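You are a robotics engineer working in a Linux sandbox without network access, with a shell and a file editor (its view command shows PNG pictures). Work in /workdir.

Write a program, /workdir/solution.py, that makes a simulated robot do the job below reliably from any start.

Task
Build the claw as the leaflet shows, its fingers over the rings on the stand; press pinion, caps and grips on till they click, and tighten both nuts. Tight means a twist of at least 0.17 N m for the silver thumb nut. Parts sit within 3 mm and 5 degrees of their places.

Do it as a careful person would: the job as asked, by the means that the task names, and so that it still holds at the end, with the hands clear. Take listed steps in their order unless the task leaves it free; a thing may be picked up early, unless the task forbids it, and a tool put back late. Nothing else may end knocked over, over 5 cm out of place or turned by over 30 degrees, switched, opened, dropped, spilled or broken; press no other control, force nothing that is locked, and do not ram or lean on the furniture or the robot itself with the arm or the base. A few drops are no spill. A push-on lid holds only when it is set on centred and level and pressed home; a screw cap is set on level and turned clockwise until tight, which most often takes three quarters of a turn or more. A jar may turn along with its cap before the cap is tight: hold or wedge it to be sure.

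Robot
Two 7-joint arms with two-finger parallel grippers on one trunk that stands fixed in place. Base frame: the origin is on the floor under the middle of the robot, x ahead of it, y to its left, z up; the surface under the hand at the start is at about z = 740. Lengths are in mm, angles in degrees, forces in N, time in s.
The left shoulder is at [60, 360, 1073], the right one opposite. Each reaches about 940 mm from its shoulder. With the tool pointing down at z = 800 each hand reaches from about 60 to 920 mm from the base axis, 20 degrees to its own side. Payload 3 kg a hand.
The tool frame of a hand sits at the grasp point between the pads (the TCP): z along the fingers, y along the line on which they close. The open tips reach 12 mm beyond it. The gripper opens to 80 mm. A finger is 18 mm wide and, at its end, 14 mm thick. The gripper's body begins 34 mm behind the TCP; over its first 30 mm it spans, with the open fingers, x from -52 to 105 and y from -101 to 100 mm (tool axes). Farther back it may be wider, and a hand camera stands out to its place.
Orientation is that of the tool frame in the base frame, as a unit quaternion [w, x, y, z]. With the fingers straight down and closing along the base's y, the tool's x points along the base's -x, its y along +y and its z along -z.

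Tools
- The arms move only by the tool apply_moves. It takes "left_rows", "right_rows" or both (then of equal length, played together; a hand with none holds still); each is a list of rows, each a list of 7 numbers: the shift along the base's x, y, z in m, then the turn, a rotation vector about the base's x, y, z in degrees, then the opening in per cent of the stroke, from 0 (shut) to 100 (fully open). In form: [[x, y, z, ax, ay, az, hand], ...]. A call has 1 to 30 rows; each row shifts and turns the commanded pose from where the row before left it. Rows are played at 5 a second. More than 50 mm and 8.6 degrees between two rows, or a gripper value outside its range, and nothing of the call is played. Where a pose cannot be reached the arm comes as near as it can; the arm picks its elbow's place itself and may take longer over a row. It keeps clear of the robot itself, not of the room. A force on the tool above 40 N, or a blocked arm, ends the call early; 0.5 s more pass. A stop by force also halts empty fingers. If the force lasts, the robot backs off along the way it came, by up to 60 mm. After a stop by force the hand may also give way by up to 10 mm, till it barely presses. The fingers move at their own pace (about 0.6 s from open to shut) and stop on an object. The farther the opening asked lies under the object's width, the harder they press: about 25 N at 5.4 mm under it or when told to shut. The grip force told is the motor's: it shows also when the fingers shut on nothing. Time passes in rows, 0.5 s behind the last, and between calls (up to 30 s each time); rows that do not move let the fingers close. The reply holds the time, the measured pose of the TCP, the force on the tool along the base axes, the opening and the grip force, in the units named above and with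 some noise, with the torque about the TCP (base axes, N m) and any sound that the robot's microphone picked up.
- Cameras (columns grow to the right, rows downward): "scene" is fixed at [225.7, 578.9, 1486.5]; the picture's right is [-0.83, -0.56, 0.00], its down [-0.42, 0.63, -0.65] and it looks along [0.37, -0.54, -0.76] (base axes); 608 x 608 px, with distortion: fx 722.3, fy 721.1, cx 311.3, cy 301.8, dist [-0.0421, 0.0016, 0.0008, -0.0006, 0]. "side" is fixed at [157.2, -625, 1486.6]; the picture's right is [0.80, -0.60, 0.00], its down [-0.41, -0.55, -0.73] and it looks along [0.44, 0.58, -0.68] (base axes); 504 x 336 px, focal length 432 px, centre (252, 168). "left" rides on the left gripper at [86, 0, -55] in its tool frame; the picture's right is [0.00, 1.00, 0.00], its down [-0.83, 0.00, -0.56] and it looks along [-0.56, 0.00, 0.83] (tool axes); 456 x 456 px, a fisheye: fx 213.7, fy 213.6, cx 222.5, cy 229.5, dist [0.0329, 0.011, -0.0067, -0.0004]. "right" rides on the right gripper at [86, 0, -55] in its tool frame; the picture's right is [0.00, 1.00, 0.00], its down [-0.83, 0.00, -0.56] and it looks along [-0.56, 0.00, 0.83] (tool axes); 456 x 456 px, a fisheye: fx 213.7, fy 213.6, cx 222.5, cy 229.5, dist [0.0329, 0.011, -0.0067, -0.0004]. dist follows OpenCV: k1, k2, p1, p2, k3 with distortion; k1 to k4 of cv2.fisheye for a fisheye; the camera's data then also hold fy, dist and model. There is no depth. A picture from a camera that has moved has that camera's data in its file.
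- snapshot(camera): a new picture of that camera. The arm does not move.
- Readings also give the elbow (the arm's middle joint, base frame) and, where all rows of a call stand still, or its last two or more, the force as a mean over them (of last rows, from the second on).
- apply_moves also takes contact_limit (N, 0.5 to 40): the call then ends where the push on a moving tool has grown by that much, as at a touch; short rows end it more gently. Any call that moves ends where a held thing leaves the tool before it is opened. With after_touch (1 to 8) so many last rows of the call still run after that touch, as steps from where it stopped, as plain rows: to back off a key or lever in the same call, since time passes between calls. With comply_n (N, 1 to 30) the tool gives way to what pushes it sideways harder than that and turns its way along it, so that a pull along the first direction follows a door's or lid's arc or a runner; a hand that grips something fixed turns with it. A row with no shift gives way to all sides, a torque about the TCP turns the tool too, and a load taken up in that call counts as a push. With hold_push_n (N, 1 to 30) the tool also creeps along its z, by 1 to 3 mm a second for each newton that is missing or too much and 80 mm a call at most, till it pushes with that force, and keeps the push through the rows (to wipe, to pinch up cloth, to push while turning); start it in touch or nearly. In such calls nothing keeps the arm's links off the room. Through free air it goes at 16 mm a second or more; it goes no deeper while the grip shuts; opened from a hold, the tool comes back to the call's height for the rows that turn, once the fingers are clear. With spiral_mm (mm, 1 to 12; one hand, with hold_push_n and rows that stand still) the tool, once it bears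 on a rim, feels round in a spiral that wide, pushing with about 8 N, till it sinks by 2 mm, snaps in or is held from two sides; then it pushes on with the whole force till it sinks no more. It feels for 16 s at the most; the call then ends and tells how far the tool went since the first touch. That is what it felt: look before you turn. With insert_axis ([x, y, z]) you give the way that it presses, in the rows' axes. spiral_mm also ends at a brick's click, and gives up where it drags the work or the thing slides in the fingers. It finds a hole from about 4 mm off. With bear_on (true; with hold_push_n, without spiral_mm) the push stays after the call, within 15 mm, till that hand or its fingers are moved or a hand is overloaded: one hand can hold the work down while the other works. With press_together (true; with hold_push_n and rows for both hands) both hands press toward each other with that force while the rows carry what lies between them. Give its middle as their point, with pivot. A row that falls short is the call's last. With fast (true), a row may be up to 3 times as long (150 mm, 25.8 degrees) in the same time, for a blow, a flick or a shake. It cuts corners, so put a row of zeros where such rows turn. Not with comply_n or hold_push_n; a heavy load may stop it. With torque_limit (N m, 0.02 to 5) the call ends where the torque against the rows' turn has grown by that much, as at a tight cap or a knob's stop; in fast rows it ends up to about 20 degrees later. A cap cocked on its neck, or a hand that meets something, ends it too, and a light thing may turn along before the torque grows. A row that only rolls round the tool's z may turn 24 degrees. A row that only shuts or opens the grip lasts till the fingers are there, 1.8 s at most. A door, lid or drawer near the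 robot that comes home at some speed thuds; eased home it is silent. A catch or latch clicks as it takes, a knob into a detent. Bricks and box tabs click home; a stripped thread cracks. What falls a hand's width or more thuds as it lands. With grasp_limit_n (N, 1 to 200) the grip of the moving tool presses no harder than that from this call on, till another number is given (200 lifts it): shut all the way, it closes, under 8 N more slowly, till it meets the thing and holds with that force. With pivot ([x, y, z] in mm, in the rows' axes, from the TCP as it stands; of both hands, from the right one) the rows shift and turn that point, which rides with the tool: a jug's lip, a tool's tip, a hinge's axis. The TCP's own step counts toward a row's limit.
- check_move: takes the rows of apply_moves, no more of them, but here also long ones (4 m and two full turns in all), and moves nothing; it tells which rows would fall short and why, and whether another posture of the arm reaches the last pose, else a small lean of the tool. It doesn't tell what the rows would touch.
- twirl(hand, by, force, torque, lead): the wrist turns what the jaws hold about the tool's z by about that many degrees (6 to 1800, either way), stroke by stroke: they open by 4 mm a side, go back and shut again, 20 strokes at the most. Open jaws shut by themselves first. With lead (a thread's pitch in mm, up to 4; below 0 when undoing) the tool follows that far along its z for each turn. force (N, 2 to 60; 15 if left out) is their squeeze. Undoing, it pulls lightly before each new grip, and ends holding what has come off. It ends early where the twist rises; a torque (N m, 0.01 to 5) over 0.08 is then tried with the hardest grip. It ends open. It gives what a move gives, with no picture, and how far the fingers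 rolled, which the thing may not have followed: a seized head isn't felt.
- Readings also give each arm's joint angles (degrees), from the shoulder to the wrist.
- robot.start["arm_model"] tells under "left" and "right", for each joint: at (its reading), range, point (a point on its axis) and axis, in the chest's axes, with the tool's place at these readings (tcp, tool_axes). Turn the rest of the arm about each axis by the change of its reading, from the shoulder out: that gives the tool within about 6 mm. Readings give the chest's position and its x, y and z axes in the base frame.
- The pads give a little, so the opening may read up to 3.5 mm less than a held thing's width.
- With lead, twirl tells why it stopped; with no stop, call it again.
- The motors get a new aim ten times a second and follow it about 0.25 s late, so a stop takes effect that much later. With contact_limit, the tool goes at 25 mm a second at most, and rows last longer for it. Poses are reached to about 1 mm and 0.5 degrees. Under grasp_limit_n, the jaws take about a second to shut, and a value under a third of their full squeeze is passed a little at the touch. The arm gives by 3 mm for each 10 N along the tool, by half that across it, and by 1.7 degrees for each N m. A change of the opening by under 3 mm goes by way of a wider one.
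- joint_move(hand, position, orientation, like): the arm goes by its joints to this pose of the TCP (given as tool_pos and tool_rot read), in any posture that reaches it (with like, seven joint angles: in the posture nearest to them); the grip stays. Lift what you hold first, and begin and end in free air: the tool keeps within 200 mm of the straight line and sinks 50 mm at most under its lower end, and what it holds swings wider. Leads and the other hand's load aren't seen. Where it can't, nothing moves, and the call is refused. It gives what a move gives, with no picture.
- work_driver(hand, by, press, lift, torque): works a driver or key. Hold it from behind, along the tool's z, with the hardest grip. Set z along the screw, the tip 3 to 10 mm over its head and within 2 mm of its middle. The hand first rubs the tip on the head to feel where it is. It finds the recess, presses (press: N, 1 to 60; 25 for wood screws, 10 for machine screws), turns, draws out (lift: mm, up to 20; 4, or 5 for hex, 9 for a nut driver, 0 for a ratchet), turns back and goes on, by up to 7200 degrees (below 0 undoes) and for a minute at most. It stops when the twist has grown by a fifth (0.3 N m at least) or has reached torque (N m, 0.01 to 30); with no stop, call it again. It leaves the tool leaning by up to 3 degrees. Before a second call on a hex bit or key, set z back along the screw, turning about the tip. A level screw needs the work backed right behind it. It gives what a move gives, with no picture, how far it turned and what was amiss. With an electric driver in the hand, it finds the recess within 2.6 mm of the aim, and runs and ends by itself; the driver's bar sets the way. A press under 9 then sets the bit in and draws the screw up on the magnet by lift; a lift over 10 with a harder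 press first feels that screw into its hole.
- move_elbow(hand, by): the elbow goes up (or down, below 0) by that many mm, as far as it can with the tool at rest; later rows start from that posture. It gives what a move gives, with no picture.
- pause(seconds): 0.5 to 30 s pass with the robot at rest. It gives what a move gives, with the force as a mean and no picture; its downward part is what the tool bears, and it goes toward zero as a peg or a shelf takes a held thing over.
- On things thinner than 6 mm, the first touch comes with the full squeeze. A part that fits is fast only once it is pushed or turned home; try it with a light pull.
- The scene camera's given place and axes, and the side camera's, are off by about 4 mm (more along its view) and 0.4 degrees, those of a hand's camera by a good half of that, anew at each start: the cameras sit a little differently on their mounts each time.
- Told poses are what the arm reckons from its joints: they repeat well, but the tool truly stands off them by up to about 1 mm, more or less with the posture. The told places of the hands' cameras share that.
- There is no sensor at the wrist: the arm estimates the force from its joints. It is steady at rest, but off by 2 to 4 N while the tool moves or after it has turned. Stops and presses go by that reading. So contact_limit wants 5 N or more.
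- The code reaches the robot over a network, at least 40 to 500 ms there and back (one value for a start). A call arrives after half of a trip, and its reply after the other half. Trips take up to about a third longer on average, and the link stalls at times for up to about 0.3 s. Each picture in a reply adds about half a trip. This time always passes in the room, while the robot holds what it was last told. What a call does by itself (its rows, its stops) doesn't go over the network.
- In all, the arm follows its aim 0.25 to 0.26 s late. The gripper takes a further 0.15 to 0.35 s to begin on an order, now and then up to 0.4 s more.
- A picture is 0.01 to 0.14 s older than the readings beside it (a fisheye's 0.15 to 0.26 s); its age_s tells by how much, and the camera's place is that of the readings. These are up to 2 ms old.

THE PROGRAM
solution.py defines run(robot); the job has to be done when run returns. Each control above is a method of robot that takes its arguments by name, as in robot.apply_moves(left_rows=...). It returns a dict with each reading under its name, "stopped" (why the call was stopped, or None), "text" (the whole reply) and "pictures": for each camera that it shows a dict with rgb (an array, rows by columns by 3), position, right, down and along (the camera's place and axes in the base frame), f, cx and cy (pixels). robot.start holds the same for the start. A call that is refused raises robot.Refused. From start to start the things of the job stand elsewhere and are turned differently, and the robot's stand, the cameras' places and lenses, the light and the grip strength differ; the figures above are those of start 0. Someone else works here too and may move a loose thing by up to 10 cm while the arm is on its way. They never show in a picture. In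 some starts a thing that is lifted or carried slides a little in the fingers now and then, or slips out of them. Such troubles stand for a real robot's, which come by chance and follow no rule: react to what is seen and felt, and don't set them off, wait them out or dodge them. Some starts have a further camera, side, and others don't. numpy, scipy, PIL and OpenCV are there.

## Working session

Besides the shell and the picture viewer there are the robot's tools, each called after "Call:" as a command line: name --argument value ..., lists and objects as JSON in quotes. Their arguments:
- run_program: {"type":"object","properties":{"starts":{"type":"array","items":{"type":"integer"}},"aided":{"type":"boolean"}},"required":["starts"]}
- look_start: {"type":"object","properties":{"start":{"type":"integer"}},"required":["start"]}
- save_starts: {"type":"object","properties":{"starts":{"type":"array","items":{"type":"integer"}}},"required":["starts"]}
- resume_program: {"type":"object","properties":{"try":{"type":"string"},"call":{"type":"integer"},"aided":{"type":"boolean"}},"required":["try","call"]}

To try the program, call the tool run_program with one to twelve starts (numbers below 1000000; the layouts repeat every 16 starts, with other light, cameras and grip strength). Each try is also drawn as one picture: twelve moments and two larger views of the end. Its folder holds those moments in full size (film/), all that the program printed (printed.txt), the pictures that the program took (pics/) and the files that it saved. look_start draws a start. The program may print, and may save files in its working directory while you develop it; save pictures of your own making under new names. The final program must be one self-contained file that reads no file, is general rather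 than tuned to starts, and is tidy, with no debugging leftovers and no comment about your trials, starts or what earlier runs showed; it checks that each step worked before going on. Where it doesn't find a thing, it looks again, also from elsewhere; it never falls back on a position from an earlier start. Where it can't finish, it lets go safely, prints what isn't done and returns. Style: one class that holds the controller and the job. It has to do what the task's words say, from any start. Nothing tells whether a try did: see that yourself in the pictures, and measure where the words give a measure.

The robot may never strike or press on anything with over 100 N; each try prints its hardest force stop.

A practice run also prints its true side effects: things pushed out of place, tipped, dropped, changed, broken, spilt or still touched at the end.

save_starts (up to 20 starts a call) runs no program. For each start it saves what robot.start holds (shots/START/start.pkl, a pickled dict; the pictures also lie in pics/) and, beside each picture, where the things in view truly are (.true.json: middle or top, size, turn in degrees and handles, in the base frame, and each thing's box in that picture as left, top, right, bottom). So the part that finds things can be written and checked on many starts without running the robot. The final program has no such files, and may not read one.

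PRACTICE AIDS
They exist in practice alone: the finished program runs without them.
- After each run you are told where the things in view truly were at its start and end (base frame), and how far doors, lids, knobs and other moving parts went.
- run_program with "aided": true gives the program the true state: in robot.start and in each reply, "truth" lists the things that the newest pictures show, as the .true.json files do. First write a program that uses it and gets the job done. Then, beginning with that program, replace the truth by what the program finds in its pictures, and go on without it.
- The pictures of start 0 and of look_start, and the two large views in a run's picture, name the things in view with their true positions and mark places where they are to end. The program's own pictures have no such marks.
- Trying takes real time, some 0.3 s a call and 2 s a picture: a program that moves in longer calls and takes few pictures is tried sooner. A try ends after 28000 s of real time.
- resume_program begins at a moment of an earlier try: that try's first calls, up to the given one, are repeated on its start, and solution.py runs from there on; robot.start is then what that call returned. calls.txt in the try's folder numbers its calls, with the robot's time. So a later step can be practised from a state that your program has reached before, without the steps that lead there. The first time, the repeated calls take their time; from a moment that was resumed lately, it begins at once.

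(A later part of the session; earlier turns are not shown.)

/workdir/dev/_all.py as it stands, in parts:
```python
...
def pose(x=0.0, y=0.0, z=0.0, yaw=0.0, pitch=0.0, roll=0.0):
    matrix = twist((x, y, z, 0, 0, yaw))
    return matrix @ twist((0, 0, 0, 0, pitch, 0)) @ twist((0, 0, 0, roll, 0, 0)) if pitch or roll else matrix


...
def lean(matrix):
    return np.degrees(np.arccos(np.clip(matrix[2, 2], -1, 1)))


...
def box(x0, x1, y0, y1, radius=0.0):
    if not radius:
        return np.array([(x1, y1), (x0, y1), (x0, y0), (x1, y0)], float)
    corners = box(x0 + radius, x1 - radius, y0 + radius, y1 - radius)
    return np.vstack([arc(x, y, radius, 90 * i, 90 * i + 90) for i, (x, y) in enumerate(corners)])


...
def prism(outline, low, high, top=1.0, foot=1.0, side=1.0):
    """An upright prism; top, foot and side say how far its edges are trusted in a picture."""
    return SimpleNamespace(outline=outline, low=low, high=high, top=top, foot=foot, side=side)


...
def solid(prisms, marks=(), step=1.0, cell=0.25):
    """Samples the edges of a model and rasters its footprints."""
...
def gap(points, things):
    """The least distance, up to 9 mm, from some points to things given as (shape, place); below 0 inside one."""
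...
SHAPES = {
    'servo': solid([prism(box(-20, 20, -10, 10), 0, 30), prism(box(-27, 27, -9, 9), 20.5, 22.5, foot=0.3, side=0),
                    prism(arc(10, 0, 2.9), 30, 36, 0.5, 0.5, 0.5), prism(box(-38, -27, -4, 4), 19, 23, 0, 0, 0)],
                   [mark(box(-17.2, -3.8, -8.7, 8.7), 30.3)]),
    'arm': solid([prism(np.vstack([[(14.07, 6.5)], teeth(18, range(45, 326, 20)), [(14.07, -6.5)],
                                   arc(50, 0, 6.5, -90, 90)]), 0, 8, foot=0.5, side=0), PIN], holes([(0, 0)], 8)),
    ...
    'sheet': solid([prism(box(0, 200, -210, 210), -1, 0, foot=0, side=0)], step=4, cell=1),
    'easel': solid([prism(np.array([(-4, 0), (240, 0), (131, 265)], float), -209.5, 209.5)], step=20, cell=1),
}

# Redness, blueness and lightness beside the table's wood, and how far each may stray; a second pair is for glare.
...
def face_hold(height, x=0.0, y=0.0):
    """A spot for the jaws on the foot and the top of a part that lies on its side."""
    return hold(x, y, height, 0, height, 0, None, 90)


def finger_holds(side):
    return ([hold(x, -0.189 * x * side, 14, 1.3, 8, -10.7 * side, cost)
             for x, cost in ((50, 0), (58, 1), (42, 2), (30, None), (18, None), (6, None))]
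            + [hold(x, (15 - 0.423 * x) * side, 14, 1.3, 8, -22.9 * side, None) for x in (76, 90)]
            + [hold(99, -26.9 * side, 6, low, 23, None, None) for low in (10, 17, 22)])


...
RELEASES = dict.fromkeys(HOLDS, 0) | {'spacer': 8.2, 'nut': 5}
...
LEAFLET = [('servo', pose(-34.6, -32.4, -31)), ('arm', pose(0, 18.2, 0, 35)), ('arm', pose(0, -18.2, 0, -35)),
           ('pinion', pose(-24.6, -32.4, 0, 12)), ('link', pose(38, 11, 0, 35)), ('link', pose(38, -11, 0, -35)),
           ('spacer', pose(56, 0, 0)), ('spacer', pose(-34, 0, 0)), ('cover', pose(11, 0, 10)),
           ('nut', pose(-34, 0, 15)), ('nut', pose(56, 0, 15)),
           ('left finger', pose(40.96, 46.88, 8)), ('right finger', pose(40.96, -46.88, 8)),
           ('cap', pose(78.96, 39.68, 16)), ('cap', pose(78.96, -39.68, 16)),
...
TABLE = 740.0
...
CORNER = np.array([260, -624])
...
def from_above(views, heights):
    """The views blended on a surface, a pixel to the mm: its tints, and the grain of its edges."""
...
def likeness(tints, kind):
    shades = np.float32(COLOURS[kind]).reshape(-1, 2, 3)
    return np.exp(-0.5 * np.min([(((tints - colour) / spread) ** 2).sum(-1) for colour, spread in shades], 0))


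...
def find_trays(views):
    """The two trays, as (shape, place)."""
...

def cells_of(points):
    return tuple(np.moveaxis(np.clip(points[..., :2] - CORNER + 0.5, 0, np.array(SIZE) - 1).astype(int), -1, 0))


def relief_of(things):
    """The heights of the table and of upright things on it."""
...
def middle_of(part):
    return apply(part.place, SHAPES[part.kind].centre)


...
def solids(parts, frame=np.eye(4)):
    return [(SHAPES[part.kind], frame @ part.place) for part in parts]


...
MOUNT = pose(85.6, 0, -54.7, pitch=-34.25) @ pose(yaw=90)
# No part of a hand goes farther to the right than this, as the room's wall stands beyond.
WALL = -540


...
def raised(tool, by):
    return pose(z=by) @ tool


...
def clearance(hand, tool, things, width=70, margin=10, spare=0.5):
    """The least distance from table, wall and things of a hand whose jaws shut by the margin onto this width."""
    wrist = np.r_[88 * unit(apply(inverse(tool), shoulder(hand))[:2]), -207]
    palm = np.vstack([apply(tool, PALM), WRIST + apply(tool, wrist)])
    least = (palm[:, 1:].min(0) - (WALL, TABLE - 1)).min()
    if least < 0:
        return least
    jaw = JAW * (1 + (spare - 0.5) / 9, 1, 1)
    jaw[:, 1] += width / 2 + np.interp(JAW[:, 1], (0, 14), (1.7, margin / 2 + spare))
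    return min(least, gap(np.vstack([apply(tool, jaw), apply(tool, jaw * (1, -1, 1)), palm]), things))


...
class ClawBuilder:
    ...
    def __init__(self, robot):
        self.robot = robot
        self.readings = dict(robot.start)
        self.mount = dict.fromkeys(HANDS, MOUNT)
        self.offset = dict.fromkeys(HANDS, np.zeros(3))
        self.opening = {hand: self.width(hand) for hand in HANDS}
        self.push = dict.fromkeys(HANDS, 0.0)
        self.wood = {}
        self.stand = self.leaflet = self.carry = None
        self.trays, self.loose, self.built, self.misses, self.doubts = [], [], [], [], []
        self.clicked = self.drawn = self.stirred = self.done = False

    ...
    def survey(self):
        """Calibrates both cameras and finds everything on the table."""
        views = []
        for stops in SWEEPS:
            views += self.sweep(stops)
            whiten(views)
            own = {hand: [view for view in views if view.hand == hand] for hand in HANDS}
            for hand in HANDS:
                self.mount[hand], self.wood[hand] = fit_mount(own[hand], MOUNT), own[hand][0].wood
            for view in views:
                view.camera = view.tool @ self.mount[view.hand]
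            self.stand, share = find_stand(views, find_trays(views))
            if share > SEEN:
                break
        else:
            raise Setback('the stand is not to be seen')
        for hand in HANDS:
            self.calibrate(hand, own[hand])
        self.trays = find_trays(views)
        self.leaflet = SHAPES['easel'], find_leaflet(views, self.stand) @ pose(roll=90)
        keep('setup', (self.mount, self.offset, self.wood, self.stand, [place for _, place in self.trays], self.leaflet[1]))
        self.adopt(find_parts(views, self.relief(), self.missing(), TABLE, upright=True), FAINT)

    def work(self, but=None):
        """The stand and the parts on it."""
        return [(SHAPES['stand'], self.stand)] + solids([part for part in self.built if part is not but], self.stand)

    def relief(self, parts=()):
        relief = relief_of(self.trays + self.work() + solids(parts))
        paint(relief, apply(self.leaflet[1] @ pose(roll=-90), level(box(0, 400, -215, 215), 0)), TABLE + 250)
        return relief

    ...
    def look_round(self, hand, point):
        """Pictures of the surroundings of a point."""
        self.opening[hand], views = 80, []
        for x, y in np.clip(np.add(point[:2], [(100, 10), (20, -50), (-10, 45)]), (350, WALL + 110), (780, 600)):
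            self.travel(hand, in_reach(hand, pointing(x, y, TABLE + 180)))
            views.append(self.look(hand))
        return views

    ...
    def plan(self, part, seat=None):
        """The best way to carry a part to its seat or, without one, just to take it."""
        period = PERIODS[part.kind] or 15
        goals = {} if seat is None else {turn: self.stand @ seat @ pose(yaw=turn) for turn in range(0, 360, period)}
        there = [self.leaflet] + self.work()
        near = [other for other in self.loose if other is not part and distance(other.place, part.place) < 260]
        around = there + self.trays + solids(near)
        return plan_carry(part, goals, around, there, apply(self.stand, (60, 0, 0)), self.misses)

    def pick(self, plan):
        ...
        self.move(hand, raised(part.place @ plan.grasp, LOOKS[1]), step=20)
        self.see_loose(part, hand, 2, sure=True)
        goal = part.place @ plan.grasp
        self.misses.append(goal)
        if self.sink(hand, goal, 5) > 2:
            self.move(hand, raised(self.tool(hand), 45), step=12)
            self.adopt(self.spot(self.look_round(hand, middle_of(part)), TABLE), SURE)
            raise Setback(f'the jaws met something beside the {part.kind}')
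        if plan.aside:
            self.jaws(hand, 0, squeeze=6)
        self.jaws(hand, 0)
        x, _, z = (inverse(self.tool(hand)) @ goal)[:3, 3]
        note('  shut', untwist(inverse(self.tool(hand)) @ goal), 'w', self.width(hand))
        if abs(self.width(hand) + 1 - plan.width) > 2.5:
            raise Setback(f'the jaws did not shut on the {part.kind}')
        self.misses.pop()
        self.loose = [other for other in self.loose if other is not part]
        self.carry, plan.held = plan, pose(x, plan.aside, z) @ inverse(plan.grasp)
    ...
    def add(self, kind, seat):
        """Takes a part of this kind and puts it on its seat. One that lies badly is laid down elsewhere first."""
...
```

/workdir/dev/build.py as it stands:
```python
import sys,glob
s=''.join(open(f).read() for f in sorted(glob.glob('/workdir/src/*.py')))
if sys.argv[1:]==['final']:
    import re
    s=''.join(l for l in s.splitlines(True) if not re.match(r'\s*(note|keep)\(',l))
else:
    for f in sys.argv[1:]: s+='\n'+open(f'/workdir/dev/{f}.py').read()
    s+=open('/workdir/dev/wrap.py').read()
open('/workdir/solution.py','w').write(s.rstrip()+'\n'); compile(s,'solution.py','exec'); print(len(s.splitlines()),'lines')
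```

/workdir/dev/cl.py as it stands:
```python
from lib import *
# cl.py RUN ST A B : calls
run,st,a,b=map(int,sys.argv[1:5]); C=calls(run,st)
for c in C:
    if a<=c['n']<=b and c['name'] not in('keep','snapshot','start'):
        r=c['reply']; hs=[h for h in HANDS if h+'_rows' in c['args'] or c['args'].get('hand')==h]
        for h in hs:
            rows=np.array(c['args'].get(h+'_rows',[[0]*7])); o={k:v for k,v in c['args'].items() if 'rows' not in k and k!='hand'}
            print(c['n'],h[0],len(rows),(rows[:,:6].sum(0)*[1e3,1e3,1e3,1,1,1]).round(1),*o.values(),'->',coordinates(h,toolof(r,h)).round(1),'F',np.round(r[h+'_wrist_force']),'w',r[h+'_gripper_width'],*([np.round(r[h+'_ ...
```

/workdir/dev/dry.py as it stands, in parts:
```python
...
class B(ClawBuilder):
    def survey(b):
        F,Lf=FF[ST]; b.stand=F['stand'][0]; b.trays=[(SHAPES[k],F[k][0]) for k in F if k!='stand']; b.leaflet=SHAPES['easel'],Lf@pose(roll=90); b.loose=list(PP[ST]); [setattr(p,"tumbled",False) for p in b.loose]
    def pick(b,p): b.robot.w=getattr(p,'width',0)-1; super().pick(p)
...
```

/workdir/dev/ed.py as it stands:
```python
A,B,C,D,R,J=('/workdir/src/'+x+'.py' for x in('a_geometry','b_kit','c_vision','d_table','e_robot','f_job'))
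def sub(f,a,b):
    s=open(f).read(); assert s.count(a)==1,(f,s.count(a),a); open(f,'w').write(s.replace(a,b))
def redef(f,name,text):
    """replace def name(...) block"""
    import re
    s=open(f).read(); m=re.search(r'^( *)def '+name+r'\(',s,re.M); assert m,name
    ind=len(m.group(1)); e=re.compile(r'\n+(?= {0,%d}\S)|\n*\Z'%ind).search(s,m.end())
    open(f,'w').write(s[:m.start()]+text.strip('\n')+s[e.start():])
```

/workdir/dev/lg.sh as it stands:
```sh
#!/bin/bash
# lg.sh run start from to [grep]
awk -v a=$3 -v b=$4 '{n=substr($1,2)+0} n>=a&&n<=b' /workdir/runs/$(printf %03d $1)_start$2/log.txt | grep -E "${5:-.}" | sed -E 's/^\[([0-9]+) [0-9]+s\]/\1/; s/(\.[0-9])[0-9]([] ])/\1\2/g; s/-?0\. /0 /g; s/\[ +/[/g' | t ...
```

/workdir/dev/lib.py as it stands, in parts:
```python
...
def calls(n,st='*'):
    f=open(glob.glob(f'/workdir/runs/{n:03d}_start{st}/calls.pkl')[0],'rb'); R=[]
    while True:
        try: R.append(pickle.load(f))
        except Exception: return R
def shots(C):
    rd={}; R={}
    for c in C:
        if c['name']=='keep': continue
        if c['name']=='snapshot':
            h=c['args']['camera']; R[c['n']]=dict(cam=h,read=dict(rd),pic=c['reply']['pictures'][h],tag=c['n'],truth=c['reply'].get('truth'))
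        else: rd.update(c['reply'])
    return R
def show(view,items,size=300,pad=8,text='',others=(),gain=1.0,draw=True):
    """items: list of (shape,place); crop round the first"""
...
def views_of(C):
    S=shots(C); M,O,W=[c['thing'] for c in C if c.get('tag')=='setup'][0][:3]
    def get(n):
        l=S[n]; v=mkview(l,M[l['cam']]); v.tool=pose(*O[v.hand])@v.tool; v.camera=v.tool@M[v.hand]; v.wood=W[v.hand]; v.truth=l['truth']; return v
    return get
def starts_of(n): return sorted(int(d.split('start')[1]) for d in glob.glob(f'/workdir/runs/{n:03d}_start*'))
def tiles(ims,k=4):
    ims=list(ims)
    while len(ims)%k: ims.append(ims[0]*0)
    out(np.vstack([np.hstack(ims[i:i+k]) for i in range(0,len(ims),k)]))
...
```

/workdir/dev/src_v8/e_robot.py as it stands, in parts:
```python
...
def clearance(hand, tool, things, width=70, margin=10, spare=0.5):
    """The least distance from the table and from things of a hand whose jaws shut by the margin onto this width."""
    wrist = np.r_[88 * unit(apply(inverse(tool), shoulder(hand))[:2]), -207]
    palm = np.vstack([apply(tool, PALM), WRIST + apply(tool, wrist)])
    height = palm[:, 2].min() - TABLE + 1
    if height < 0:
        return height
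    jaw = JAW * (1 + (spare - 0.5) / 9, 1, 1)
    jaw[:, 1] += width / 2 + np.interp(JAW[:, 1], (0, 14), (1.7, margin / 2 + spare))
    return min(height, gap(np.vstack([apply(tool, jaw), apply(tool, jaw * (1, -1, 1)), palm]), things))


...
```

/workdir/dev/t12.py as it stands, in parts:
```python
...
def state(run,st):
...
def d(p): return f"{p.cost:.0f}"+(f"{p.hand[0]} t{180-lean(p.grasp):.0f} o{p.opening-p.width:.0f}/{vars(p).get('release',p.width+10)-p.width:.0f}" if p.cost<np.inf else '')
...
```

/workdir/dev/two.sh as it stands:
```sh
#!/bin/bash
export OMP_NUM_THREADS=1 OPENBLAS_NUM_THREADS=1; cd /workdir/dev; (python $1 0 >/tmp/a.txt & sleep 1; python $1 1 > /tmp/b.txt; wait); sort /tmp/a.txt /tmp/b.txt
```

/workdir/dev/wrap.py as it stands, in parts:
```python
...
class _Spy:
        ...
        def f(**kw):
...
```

```bash
cd /workdir/dev; cat > t46.py <<'E'
from lib import *
ims=[]
for run,st in ((29,110),(29,46),(29,101),(29,100),(27,106),(25,96),(25,105),(21,88)):
    C=calls(run,st); V=views_of(C); S=shots(C); vs=[V(n) for n in sorted(S)[:12]]
    t=from_above(vs,TABLE).tints
    like=likeness(t,'wood')
    im=np.exp(t[...,2:]+np.dstack([t[...,0],0*t[...,0],t[...,1]]))*140
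    im=np.clip(im[:,:250],0,255).astype(np.uint8)[::2,::2]; b=np.repeat(np.uint8(255*(like[:,:250]>0.05))[::2,::2,None],3,2)
    ims.append(np.hstack([im,b])); tr=[c['thing'] for c in C if c.get('tag')=='setup'][0][4]
    print(st,tr[0][:2,3].round(), CORNER[1]+((like>0.05)[200:550].mean(0)>0.5).argmax())
tiles(ims)
E
python t46.py
```

```text
110 [ 678. -131.] -624
46 [ 678. -131.] -624
101 [ 679. -182.] -624
100 [ 678. -281.] -624
106 [ 779. -181.] -624
96 [ 677. -281.] -624
105 [ 728. -233.] -624
88 [ 728. -182.] -624
```

View /workdir/v/a.png

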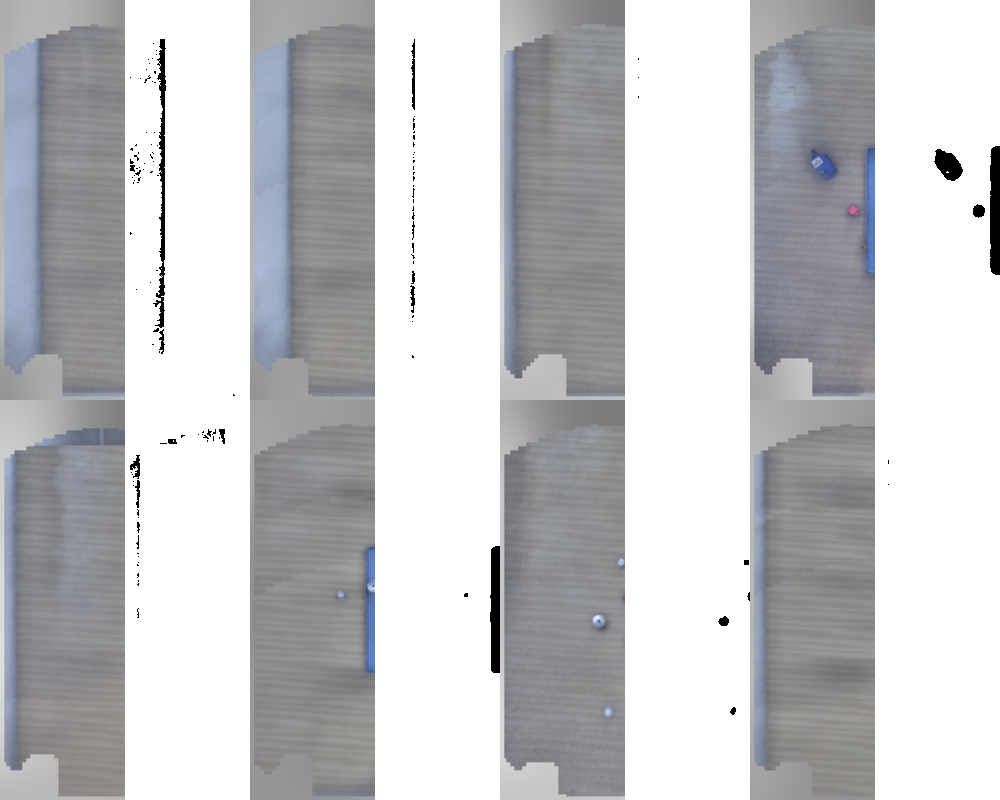

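```bash
cd /workdir/dev; PYTHONPATH=. python - <<'E'
from ed import *
sub(R,"""# No part of a hand goes farther to the right than this, as the room's wall stands beyond.
WALL = -540
""","")
sub(R,"""    least = (palm[:, 1:].min(0) - (WALL, TABLE - 1)).min()
    if least < 0:
        return least
""","""    height = palm[:, 2].min() - TABLE + 1
    if height < 0:
        return height
""")
sub(R,"return min(least, gap(","return min(height, gap(")
sub(R,'"""The least distance from table, wall and things of a hand whose','"""The least distance from the table and from things of a hand whose')
sub(B,"""-209.5, 209.5)], step=20, cell=1),
""","""-209.5, 209.5)], step=20, cell=1),
    'wall': solid([prism(box(0, 1200, -400, 0), 0, 900)], step=100, cell=1),
""")
sub(D,"""def cells_of(points):""",'''def find_wall(views):
    """A place a little short of the wall on the right, where the wood turns grey, or of the end of what is seen."""
    blueness = from_above(views, TABLE).tints[200:600, :200, 1]
    fall = np.percentile(blueness[:, :-10] - blueness[:, 10:], 25, axis=0)
    return pose(0, CORNER[1] + 20 + (fall.argmax() if fall.max() > 0.05 else 0), TABLE)


def cells_of(points):''')
sub(J,"self.stand = self.leaflet = self.carry = None","self.stand = self.wall = self.leaflet = self.carry = None")
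sub(J,"""        self.trays = find_trays(views)
""","""        self.trays, self.wall = find_trays(views), (SHAPES['wall'], find_wall(views))
""")
sub(J,"relief = relief_of(self.trays + self.work() + solids(parts))","relief = relief_of([self.wall] + self.trays + self.work() + solids(parts))")
sub(J,"around = there + self.trays + solids(near)","around = there + [self.wall] + self.trays + solids(near)")
sub(J,"""        self.opening[hand], views = 80, []
        for x, y in np.clip(np.add(point[:2], [(100, 10), (20, -50), (-10, 45)]), (350, WALL + 110), (780, 600)):
""","""        self.opening[hand], views, rightmost = 80, [], self.wall[1][1, 3] + 110
        for x, y in np.clip(point[:2] + [(100, 10), (20, -50), (-10, 45)], (350, rightmost), (780, 600)):
""")
E
cat t12.py; cat > t46.py <<'E'
from lib import *
half=int(sys.argv[1]); L=[(r,s) for r in (29,27,25,21,15) for s in starts_of(r)]
for run,st in L[half::2]:
    try: C=calls(run,st); V=views_of(C)
    except Exception: continue
    S=shots(C); vs=[V(n) for n in sorted(S)[:12]]
    b=from_above(vs, TABLE).tints[200:600, :200, 1]; f=np.percentile(b[:, :-10] - b[:, 10:], 25, axis=0)
    tr=[c['thing'] for c in C if c.get('tag')=='setup'][0][4]
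    print(round(tr[0][1,3]-415), find_wall(vs)[1,3], round(float(f.max()),2), st)
E
./two.sh t46.py | tr '\n' ';'; ./lg.sh 29 78 187 196; python cl.py 29 78 193 195;  python cl.py 29 78 246 249 j;  ./lg.sh 29 78 339 340; ./lg.sh 29 30 104 130
```

```text
from lib import *
# replay survey of a run -> planner state
def state(run,st):
    import os
    f=f'/tmp/state_{run}_{st}.pkl'
    C=calls(run,st); V=views_of(C); s=[c['thing'] for c in C if c.get('tag')=='setup'][0]
    b=ClawBuilder.__new__(ClawBuilder); vs=[V(n) for n in list(shots(C))[:12]]
    b.stand=s[3]; b.trays=[(SHAPES[k],p) for k,p in zip(('blue tray','dark tray'),s[4])]; b.loose=[]; b.built=[]; b.doubts=[]; b.misses=[]
    if os.path.exists(f): Lf,b.loose=pickle.load(open(f,'rb')); b.leaflet=SHAPES['easel'],Lf
    else:
        b.leaflet=SHAPES['easel'],find_leaflet(vs,b.stand)@pose(roll=90); b.adopt(find_parts(vs,b.relief(),b.missing(),TABLE,True),FAINT); pickle.dump((b.leaflet[1],b.loose),open(f,'wb'))
    return b
def d(p): return f"{p.cost:.0f}"+(f"{p.hand[0]} t{180-lean(p.grasp):.0f} o{p.opening-p.width:.0f}/{vars(p).get('release',p.width+10)-p.width:.0f}" if p.cost<np.inf else '')
if __name__=='__main__':
    b=state(13,20)
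    cap=max([p for p in b.loose if p.kind=='cap'],key=lambda p:p.place[0,3]); print(cap.place[:3,3])
    p0=cap.place.copy()
    for dx,dy in ((0,0),(2,0),(0,2),(3,3),(0,5),(6,0),(-20,0),(-20,8),(-40,10),(-2,-2),(10,-10),(30,-30),(30,-50),(60,-70)):
        cap.place=pose(dx,dy)@p0; t=time.time()
        p=b.plan(cap); q=b.plan(cap,LEAFLET[16][1])
        print(dx,dy,d(p),vars(p).get("aside"),d(q),*( (coordinates(p.hand,cap.place@p.grasp).round(),round(spare_reach(p.hand,cap.place@p.grasp))) if p.cost<np.inf else ()),round(time.time()-t,1))
-546 -526.0 0.08 30;-546 -526.0 0.1 78;-546 -526.0 0.11 46;-546 -526.0 0.11 78;-546 -527.0 0.11 110;-546 -527.0 0.11 110;-546 -527.0 0.11 110;-546 -527.0 0.12 46;-546 -527.0 0.12 46;-547 -525.0 0.09 94;-547 -525.0 0.09 94;-547 -526.0 0.08 30;-547 -526.0 0.1 94;-547 -526.0 0.11 62;-596 -576.0 0.08 93;-596 -576.0 0.11 40;-596 -577.0 0.09 38;-596 -577.0 0.1 106;-596 -577.0 0.1 106;-596 -577.0 0.11 39;-597 -575.0 0.09 47;-597 -576.0 0.07 26;-597 -577.0 0.08 45;-597 -577.0 0.09 85;-597 -577.0 0.1 34;-597 -577.0 0.1 87;-597 -577.0 0.11 37;-597 -577.0 0.12 88;-597 -578.0 0.09 101;-597 -578.0 0.09 101;-645 -604.0 0.0 81;-645 -604.0 0.0 89;-646 -604.0 0.0 41;-646 -604.0 0.0 43;-646 -604.0 0.01 91;-647 -604.0 -0.0 107;-648 -604.0 0.0 105;-695 -604.0 -0.0 80;-696 -604.0 0.0 100;-696 -604.0 0.0 100;-696 -604.0 0.0 83;-696 -604.0 0.0 96;-697 -604.0 -0.0 35;-697 -604.0 -0.0 36;-697 -604.0 0.0 99;187 gone []
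187 stock {'grip': 1} (740.0,)
187 found grip [484. 85. 748.] 0.6 0.4 lean 90.0
187 ===== 0 grip
187 relocate inf
187 pick grip right cost 139.0 at [480 93. 748.] grasp [-9.9 -1. 11.9] tool [-6. -10 116.] open 3.6 -17
190 loose [0 0.6 -0.1 0.0 0 0 ] 0.7 0.54
192 loose [0 0.3 0.4 0.6 0 0 ] 0.7 0.51
194 STOPPED stopped in row 1 (right hand): the force on the tool passed its limit at 40 N (the readings are from after the stop); the commanded pose i
194 SETBACK stopped in row 1 (right hand): the force on the tool passed its limit at 40 N (the readings are from after the stop); the commanded pose i
196 ===== 0 grip
196 relocate inf
196 pick grip right cost 159.0 at [481. 93. 748.] grasp [-11.6 -1. 11.9] tool [-33. -23. 117.] open 6 -17
193 r 7 [ -0.6  -0.1 -21.8  -0.   -0.2  -0.5] 14 -> [484.5  81.7 757.7  -6.7  -9.9 116. ] F [-2. -0.  0.] w 20.2  
194 r 2 [0. 0. 0. 0. 0. 0.] 200 -> [484.6  82.  759.8  -6.6  -9.9 116. ] F [-1. -1.  4.] w 14.9  stopped in row 1 (ri
195 r 2 [0. 0. 0. 0. 0. 0.] 200 -> [484.5  82.  759.9  -6.7  -9.9 116. ] F [-2.  0. -1.] w 20.8  
246 l 2 [0. 0. 0. 0. 0. 0.] 200 -> [587.9 -49.4 757.3  -0.1   0.1 -96. ] F [ 1.  0. -1.] w 10.5 [ 38.  47.  -0.  97.   1.  36. -59.]  
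247 l 4 [ 0.  0. 25.  0. -0. -0.] -> [588.5 -49.1 782.5  -0.1   0.1 -96. ] F [ 1.  0. -1.] w 10.5 [ 38.  44.  -0.  98.   0.  38. -58.]  
248 l 14 [-198.5  -80.9   57.1   39.9    8.8    4.3] -> [ 418.5 -118.2  862.3   33.9    8.6  -92.1] F [2. 1. 0.] w 10.5 [ 59.  44.  -2.  83.  -9.  87. -32.]  
249 l 2 [0. 0. 0. 0. 0. 0.] 200 -> [ 418.4 -118.2  862.2   33.8    8.5  -92.1] F [2. 1. 0.] w 10.5 [ 59.  44.  -2.  83.  -9.  86. -32.]  
339 gone []
339 stock {'left finger': 1} (740.0,)
339 found left finger [391. 263. 751.] 0.6 0.5 lean 91.08
339 ===== 0 left finger
339 relocate inf
339 SETBACK the jaws find no good hold on the left finger
339 ===== 0 left finger
339 relocate inf
339 SETBACK the jaws find no good hold on the left finger
339 ===== 0 left finger
104 put down [405. 145. 740.] lean 0.0
106 SETBACK OK cap
106 ===== 0 nut
106 pick nut right cost 2.9 at [583. -153. 744.] grasp [0 0 16.5] tool [0 0 12.] open 10 10
109 loose [-0.1 -0.0 0 0 0 0 ] 0.7 0.74
111 loose [0.3 -0.2 0 0 0 0 ] 0.7 0.75
113 shut [0.3 -0.6 0.8 0.2 0.0 0.1] w 22.9
116 SETBACK DROP nut
116 SETBACK dropped
125 gone []
125 stock {'nut': 1} (740.0,)
```

```bash
cd /workdir/dev; sed -i "s/b.loose=\[\]; b.built=\[\]/b.wall=SHAPES['wall'],find_wall(vs); b.loose=[]; b.built=[]/" t12.py; sed -i "s/b.loose=list(PP\[ST\])/b.wall=SHAPES['wall'],pose(0,-604,740); b.loose=list(PP[ST])/" dry.py; cat > t47.py <<'E'
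from t12 import *
ims=[]
C=calls(29,30); V=views_of(C); S=shots(C)
for n in [m for m in S if 117<=m<=125]:
    ims.append(show(V(n),[(SHAPES['nut'],pose(515,-137,740))],pad=25,text=f'{n}',size=250,draw=0))
print([(p.kind,middle_of(p).round()) for c in C if c.get('tag')=='stock' and c['n']==125 for p in c['thing'][3] if p.kind in('cap','nut')])
C=calls(29,94); V=views_of(C); S=shots(C)
for n in [m for m in S if 118<=m<=128]:
    ims.append(cv2.resize(V(n).rgb.astype(np.uint8),(250,250)))
C=calls(29,78); V=views_of(C); S=shots(C)
for n in [m for m in S if 336<=m<=339]:
    ims.append(show(V(n),[(SHAPES['nut'],pose(391,263,740))],pad=70,text=f'{n}',size=250,draw=0))
tiles(ims)
E
python t47.py; python cl.py 29 94 117 119
```

```text
[('nut', array([ 772., -113.,  752.])), ('cap', array([477., 111., 746.])), ('cap', array([526., 210., 746.])), ('cap', array([ 513., -131.,  746.])), ('cap', array([405., 145., 746.]))]
117 l 14 [-215.8  157.6   55.7    8.3    4.7    1.8] -> [399.4 146.2 840.   27.9   7.3 -82.9] F [-0.  3.  1.] w 15.6  
118 l 8 [ 0.   0.   0.  -3.7 34.9 19.1] -> [399.5 145.4 839.8  17.8  47.9 -72.4] F [-2.  4.  1.] w 55.5  
119 l 2 [0. 0. 0. 0. 0. 0.] 200 -> [399.5 145.4 839.8  17.8  47.9 -72.4] F [-2.  4.  1.] w 0.0  
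```

View /workdir/v/a.png

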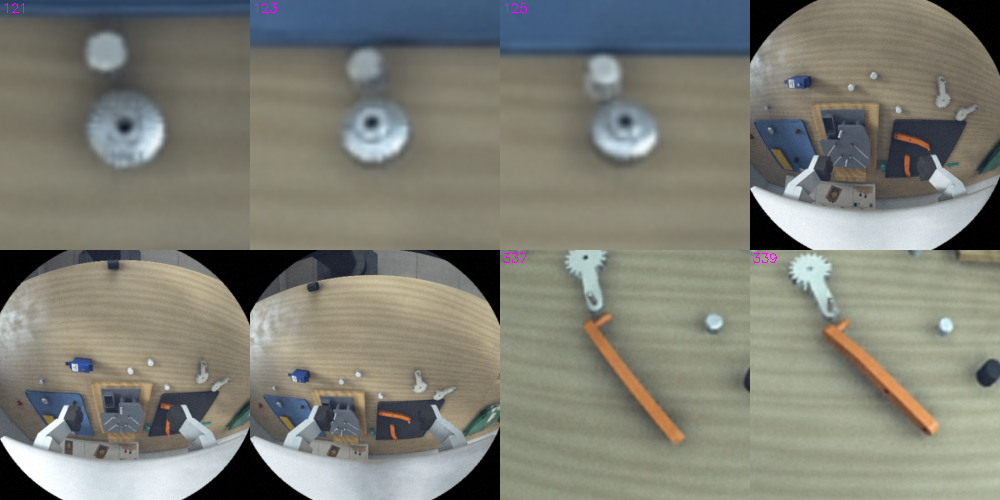

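```bash
cd /workdir/dev; PYTHONPATH=. python - <<'E'
from ed import *
sub(B,"for low in (10, 17, 22)])","for low in (10, 17, 22)]\n            + [face_hold(8, x, -0.189 * x * side) for x in (56, 24)])")
sub(J,"        if plan.aside:\n","        if plan.aside or lean(part.place) > 9:\n")
E
cat t13.py; cat > t48.py <<'E'
from t12 import *
half=int(sys.argv[1])
for run,st in [(29,100),(29,99),(25,96),(25,105),(21,83),(21,88),(29,110),(21,93)][half::2]:
    b=state(run,st); o=[]
    for p in b.loose:
        if p.place[1,3]<b.wall[1][1,3]+220:
            seat=[s for k,s in LEAFLET if k==p.kind][0]; w=b.wall
            a=b.plan(p,raised(seat,RELEASES[p.kind])); b.wall=(w[0],pose(0,-2000,0)); c=b.plan(p,raised(seat,RELEASES[p.kind])); b.wall=w
            o.append(f'{p.kind} {p.place[1,3]:.0f} {d(a)} | {d(c)}')
    print(st,len(b.loose),b.wall[1][1,3],o)
E
./two.sh t48.py; timeout 300 python dry.py 4 | tail -2
```

```text
from t12 import *
def note(*a): pass
import lib; lib.note=note
run=int(sys.argv[1])
for st in [int(a) for a in sys.argv[2:]] or starts_of(run):
    b=state(run,st)
    if spare_reach(b.nearer_hand(), b.stand @ pointing(STUDS[1], 0, 30)) < 15: b.stand=b.stand@pose(-40)
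    t=time.time(); o=[]
    for kind,seat in LEAFLET:
        part=min([p for p in b.loose if p.kind==kind],key=lambda p:np.linalg.norm((b.stand@seat-p.place)[:3,3])); t1=time.time()
        p=b.plan(part,raised(seat,RELEASES[kind]))
        s=f"{kind[:6]} {d(p)}".replace(' t0','').replace(' o10/10','')
        if p.cost>20:
            p=b.plan(part); s+=' REL '+d(p)+f" a{vars(p).get('aside')}"; x,y,_=(inverse(b.stand)@part.place)[:3,3]
            if p.cost>35 and x>100 and abs(y)<160: b.stand=b.stand@pose(-40); s+=' DRAW '+d(b.plan(part))
        elif p.cost<16: s=''
        if time.time()-t1>8: s+=f' ({time.time()-t1:.0f}s)'
        o.append(s); b.loose=[x for x in b.loose if x is not part]; part.seat=part.place=seat; b.built.append(part)
    print(st,f'{time.time()-t:.0f}s',' | '.join(x for x in o if x),flush=True)
  found spacer [823.  66. 745.] 0.27 0.27 lean 0.0
100 19 -604.0 ['servo -468 6r t0 o10/2 | 6r t0 o10/2', 'pinion -417 2r t0 o10/10 | 2r t0 o10/10', 'spacer -397 21r t25 o10/10 | 21r t25 o10/10']
105 19 -604.0 ['cap -407 8r t15 o10/10 | 8r t15 o10/10', 'nut -424 2r t0 o10/10 | 2r t0 o10/10']
110 19 -527.0 ['pinion -320 2r t0 o10/10 | 2r t0 o10/10']
83 19 -604.0 ['nut -463 2r t0 o10/10 | 2r t0 o10/10']
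88 19 -577.0 []
93 19 -576.0 []
96 19 -604.0 ['cap -440 1r t0 o10/10 | 1r t0 o10/10']
99 19 -604.0 ['nut -463 2r t0 o10/10 | 2r t0 o10/10']
The claw is built.
1023.1000000000066 Counter() []
```

```bash
cd /workdir; cp -r src dev/src_v9; python dev/build.py x3
```

```text
2079 lines
```

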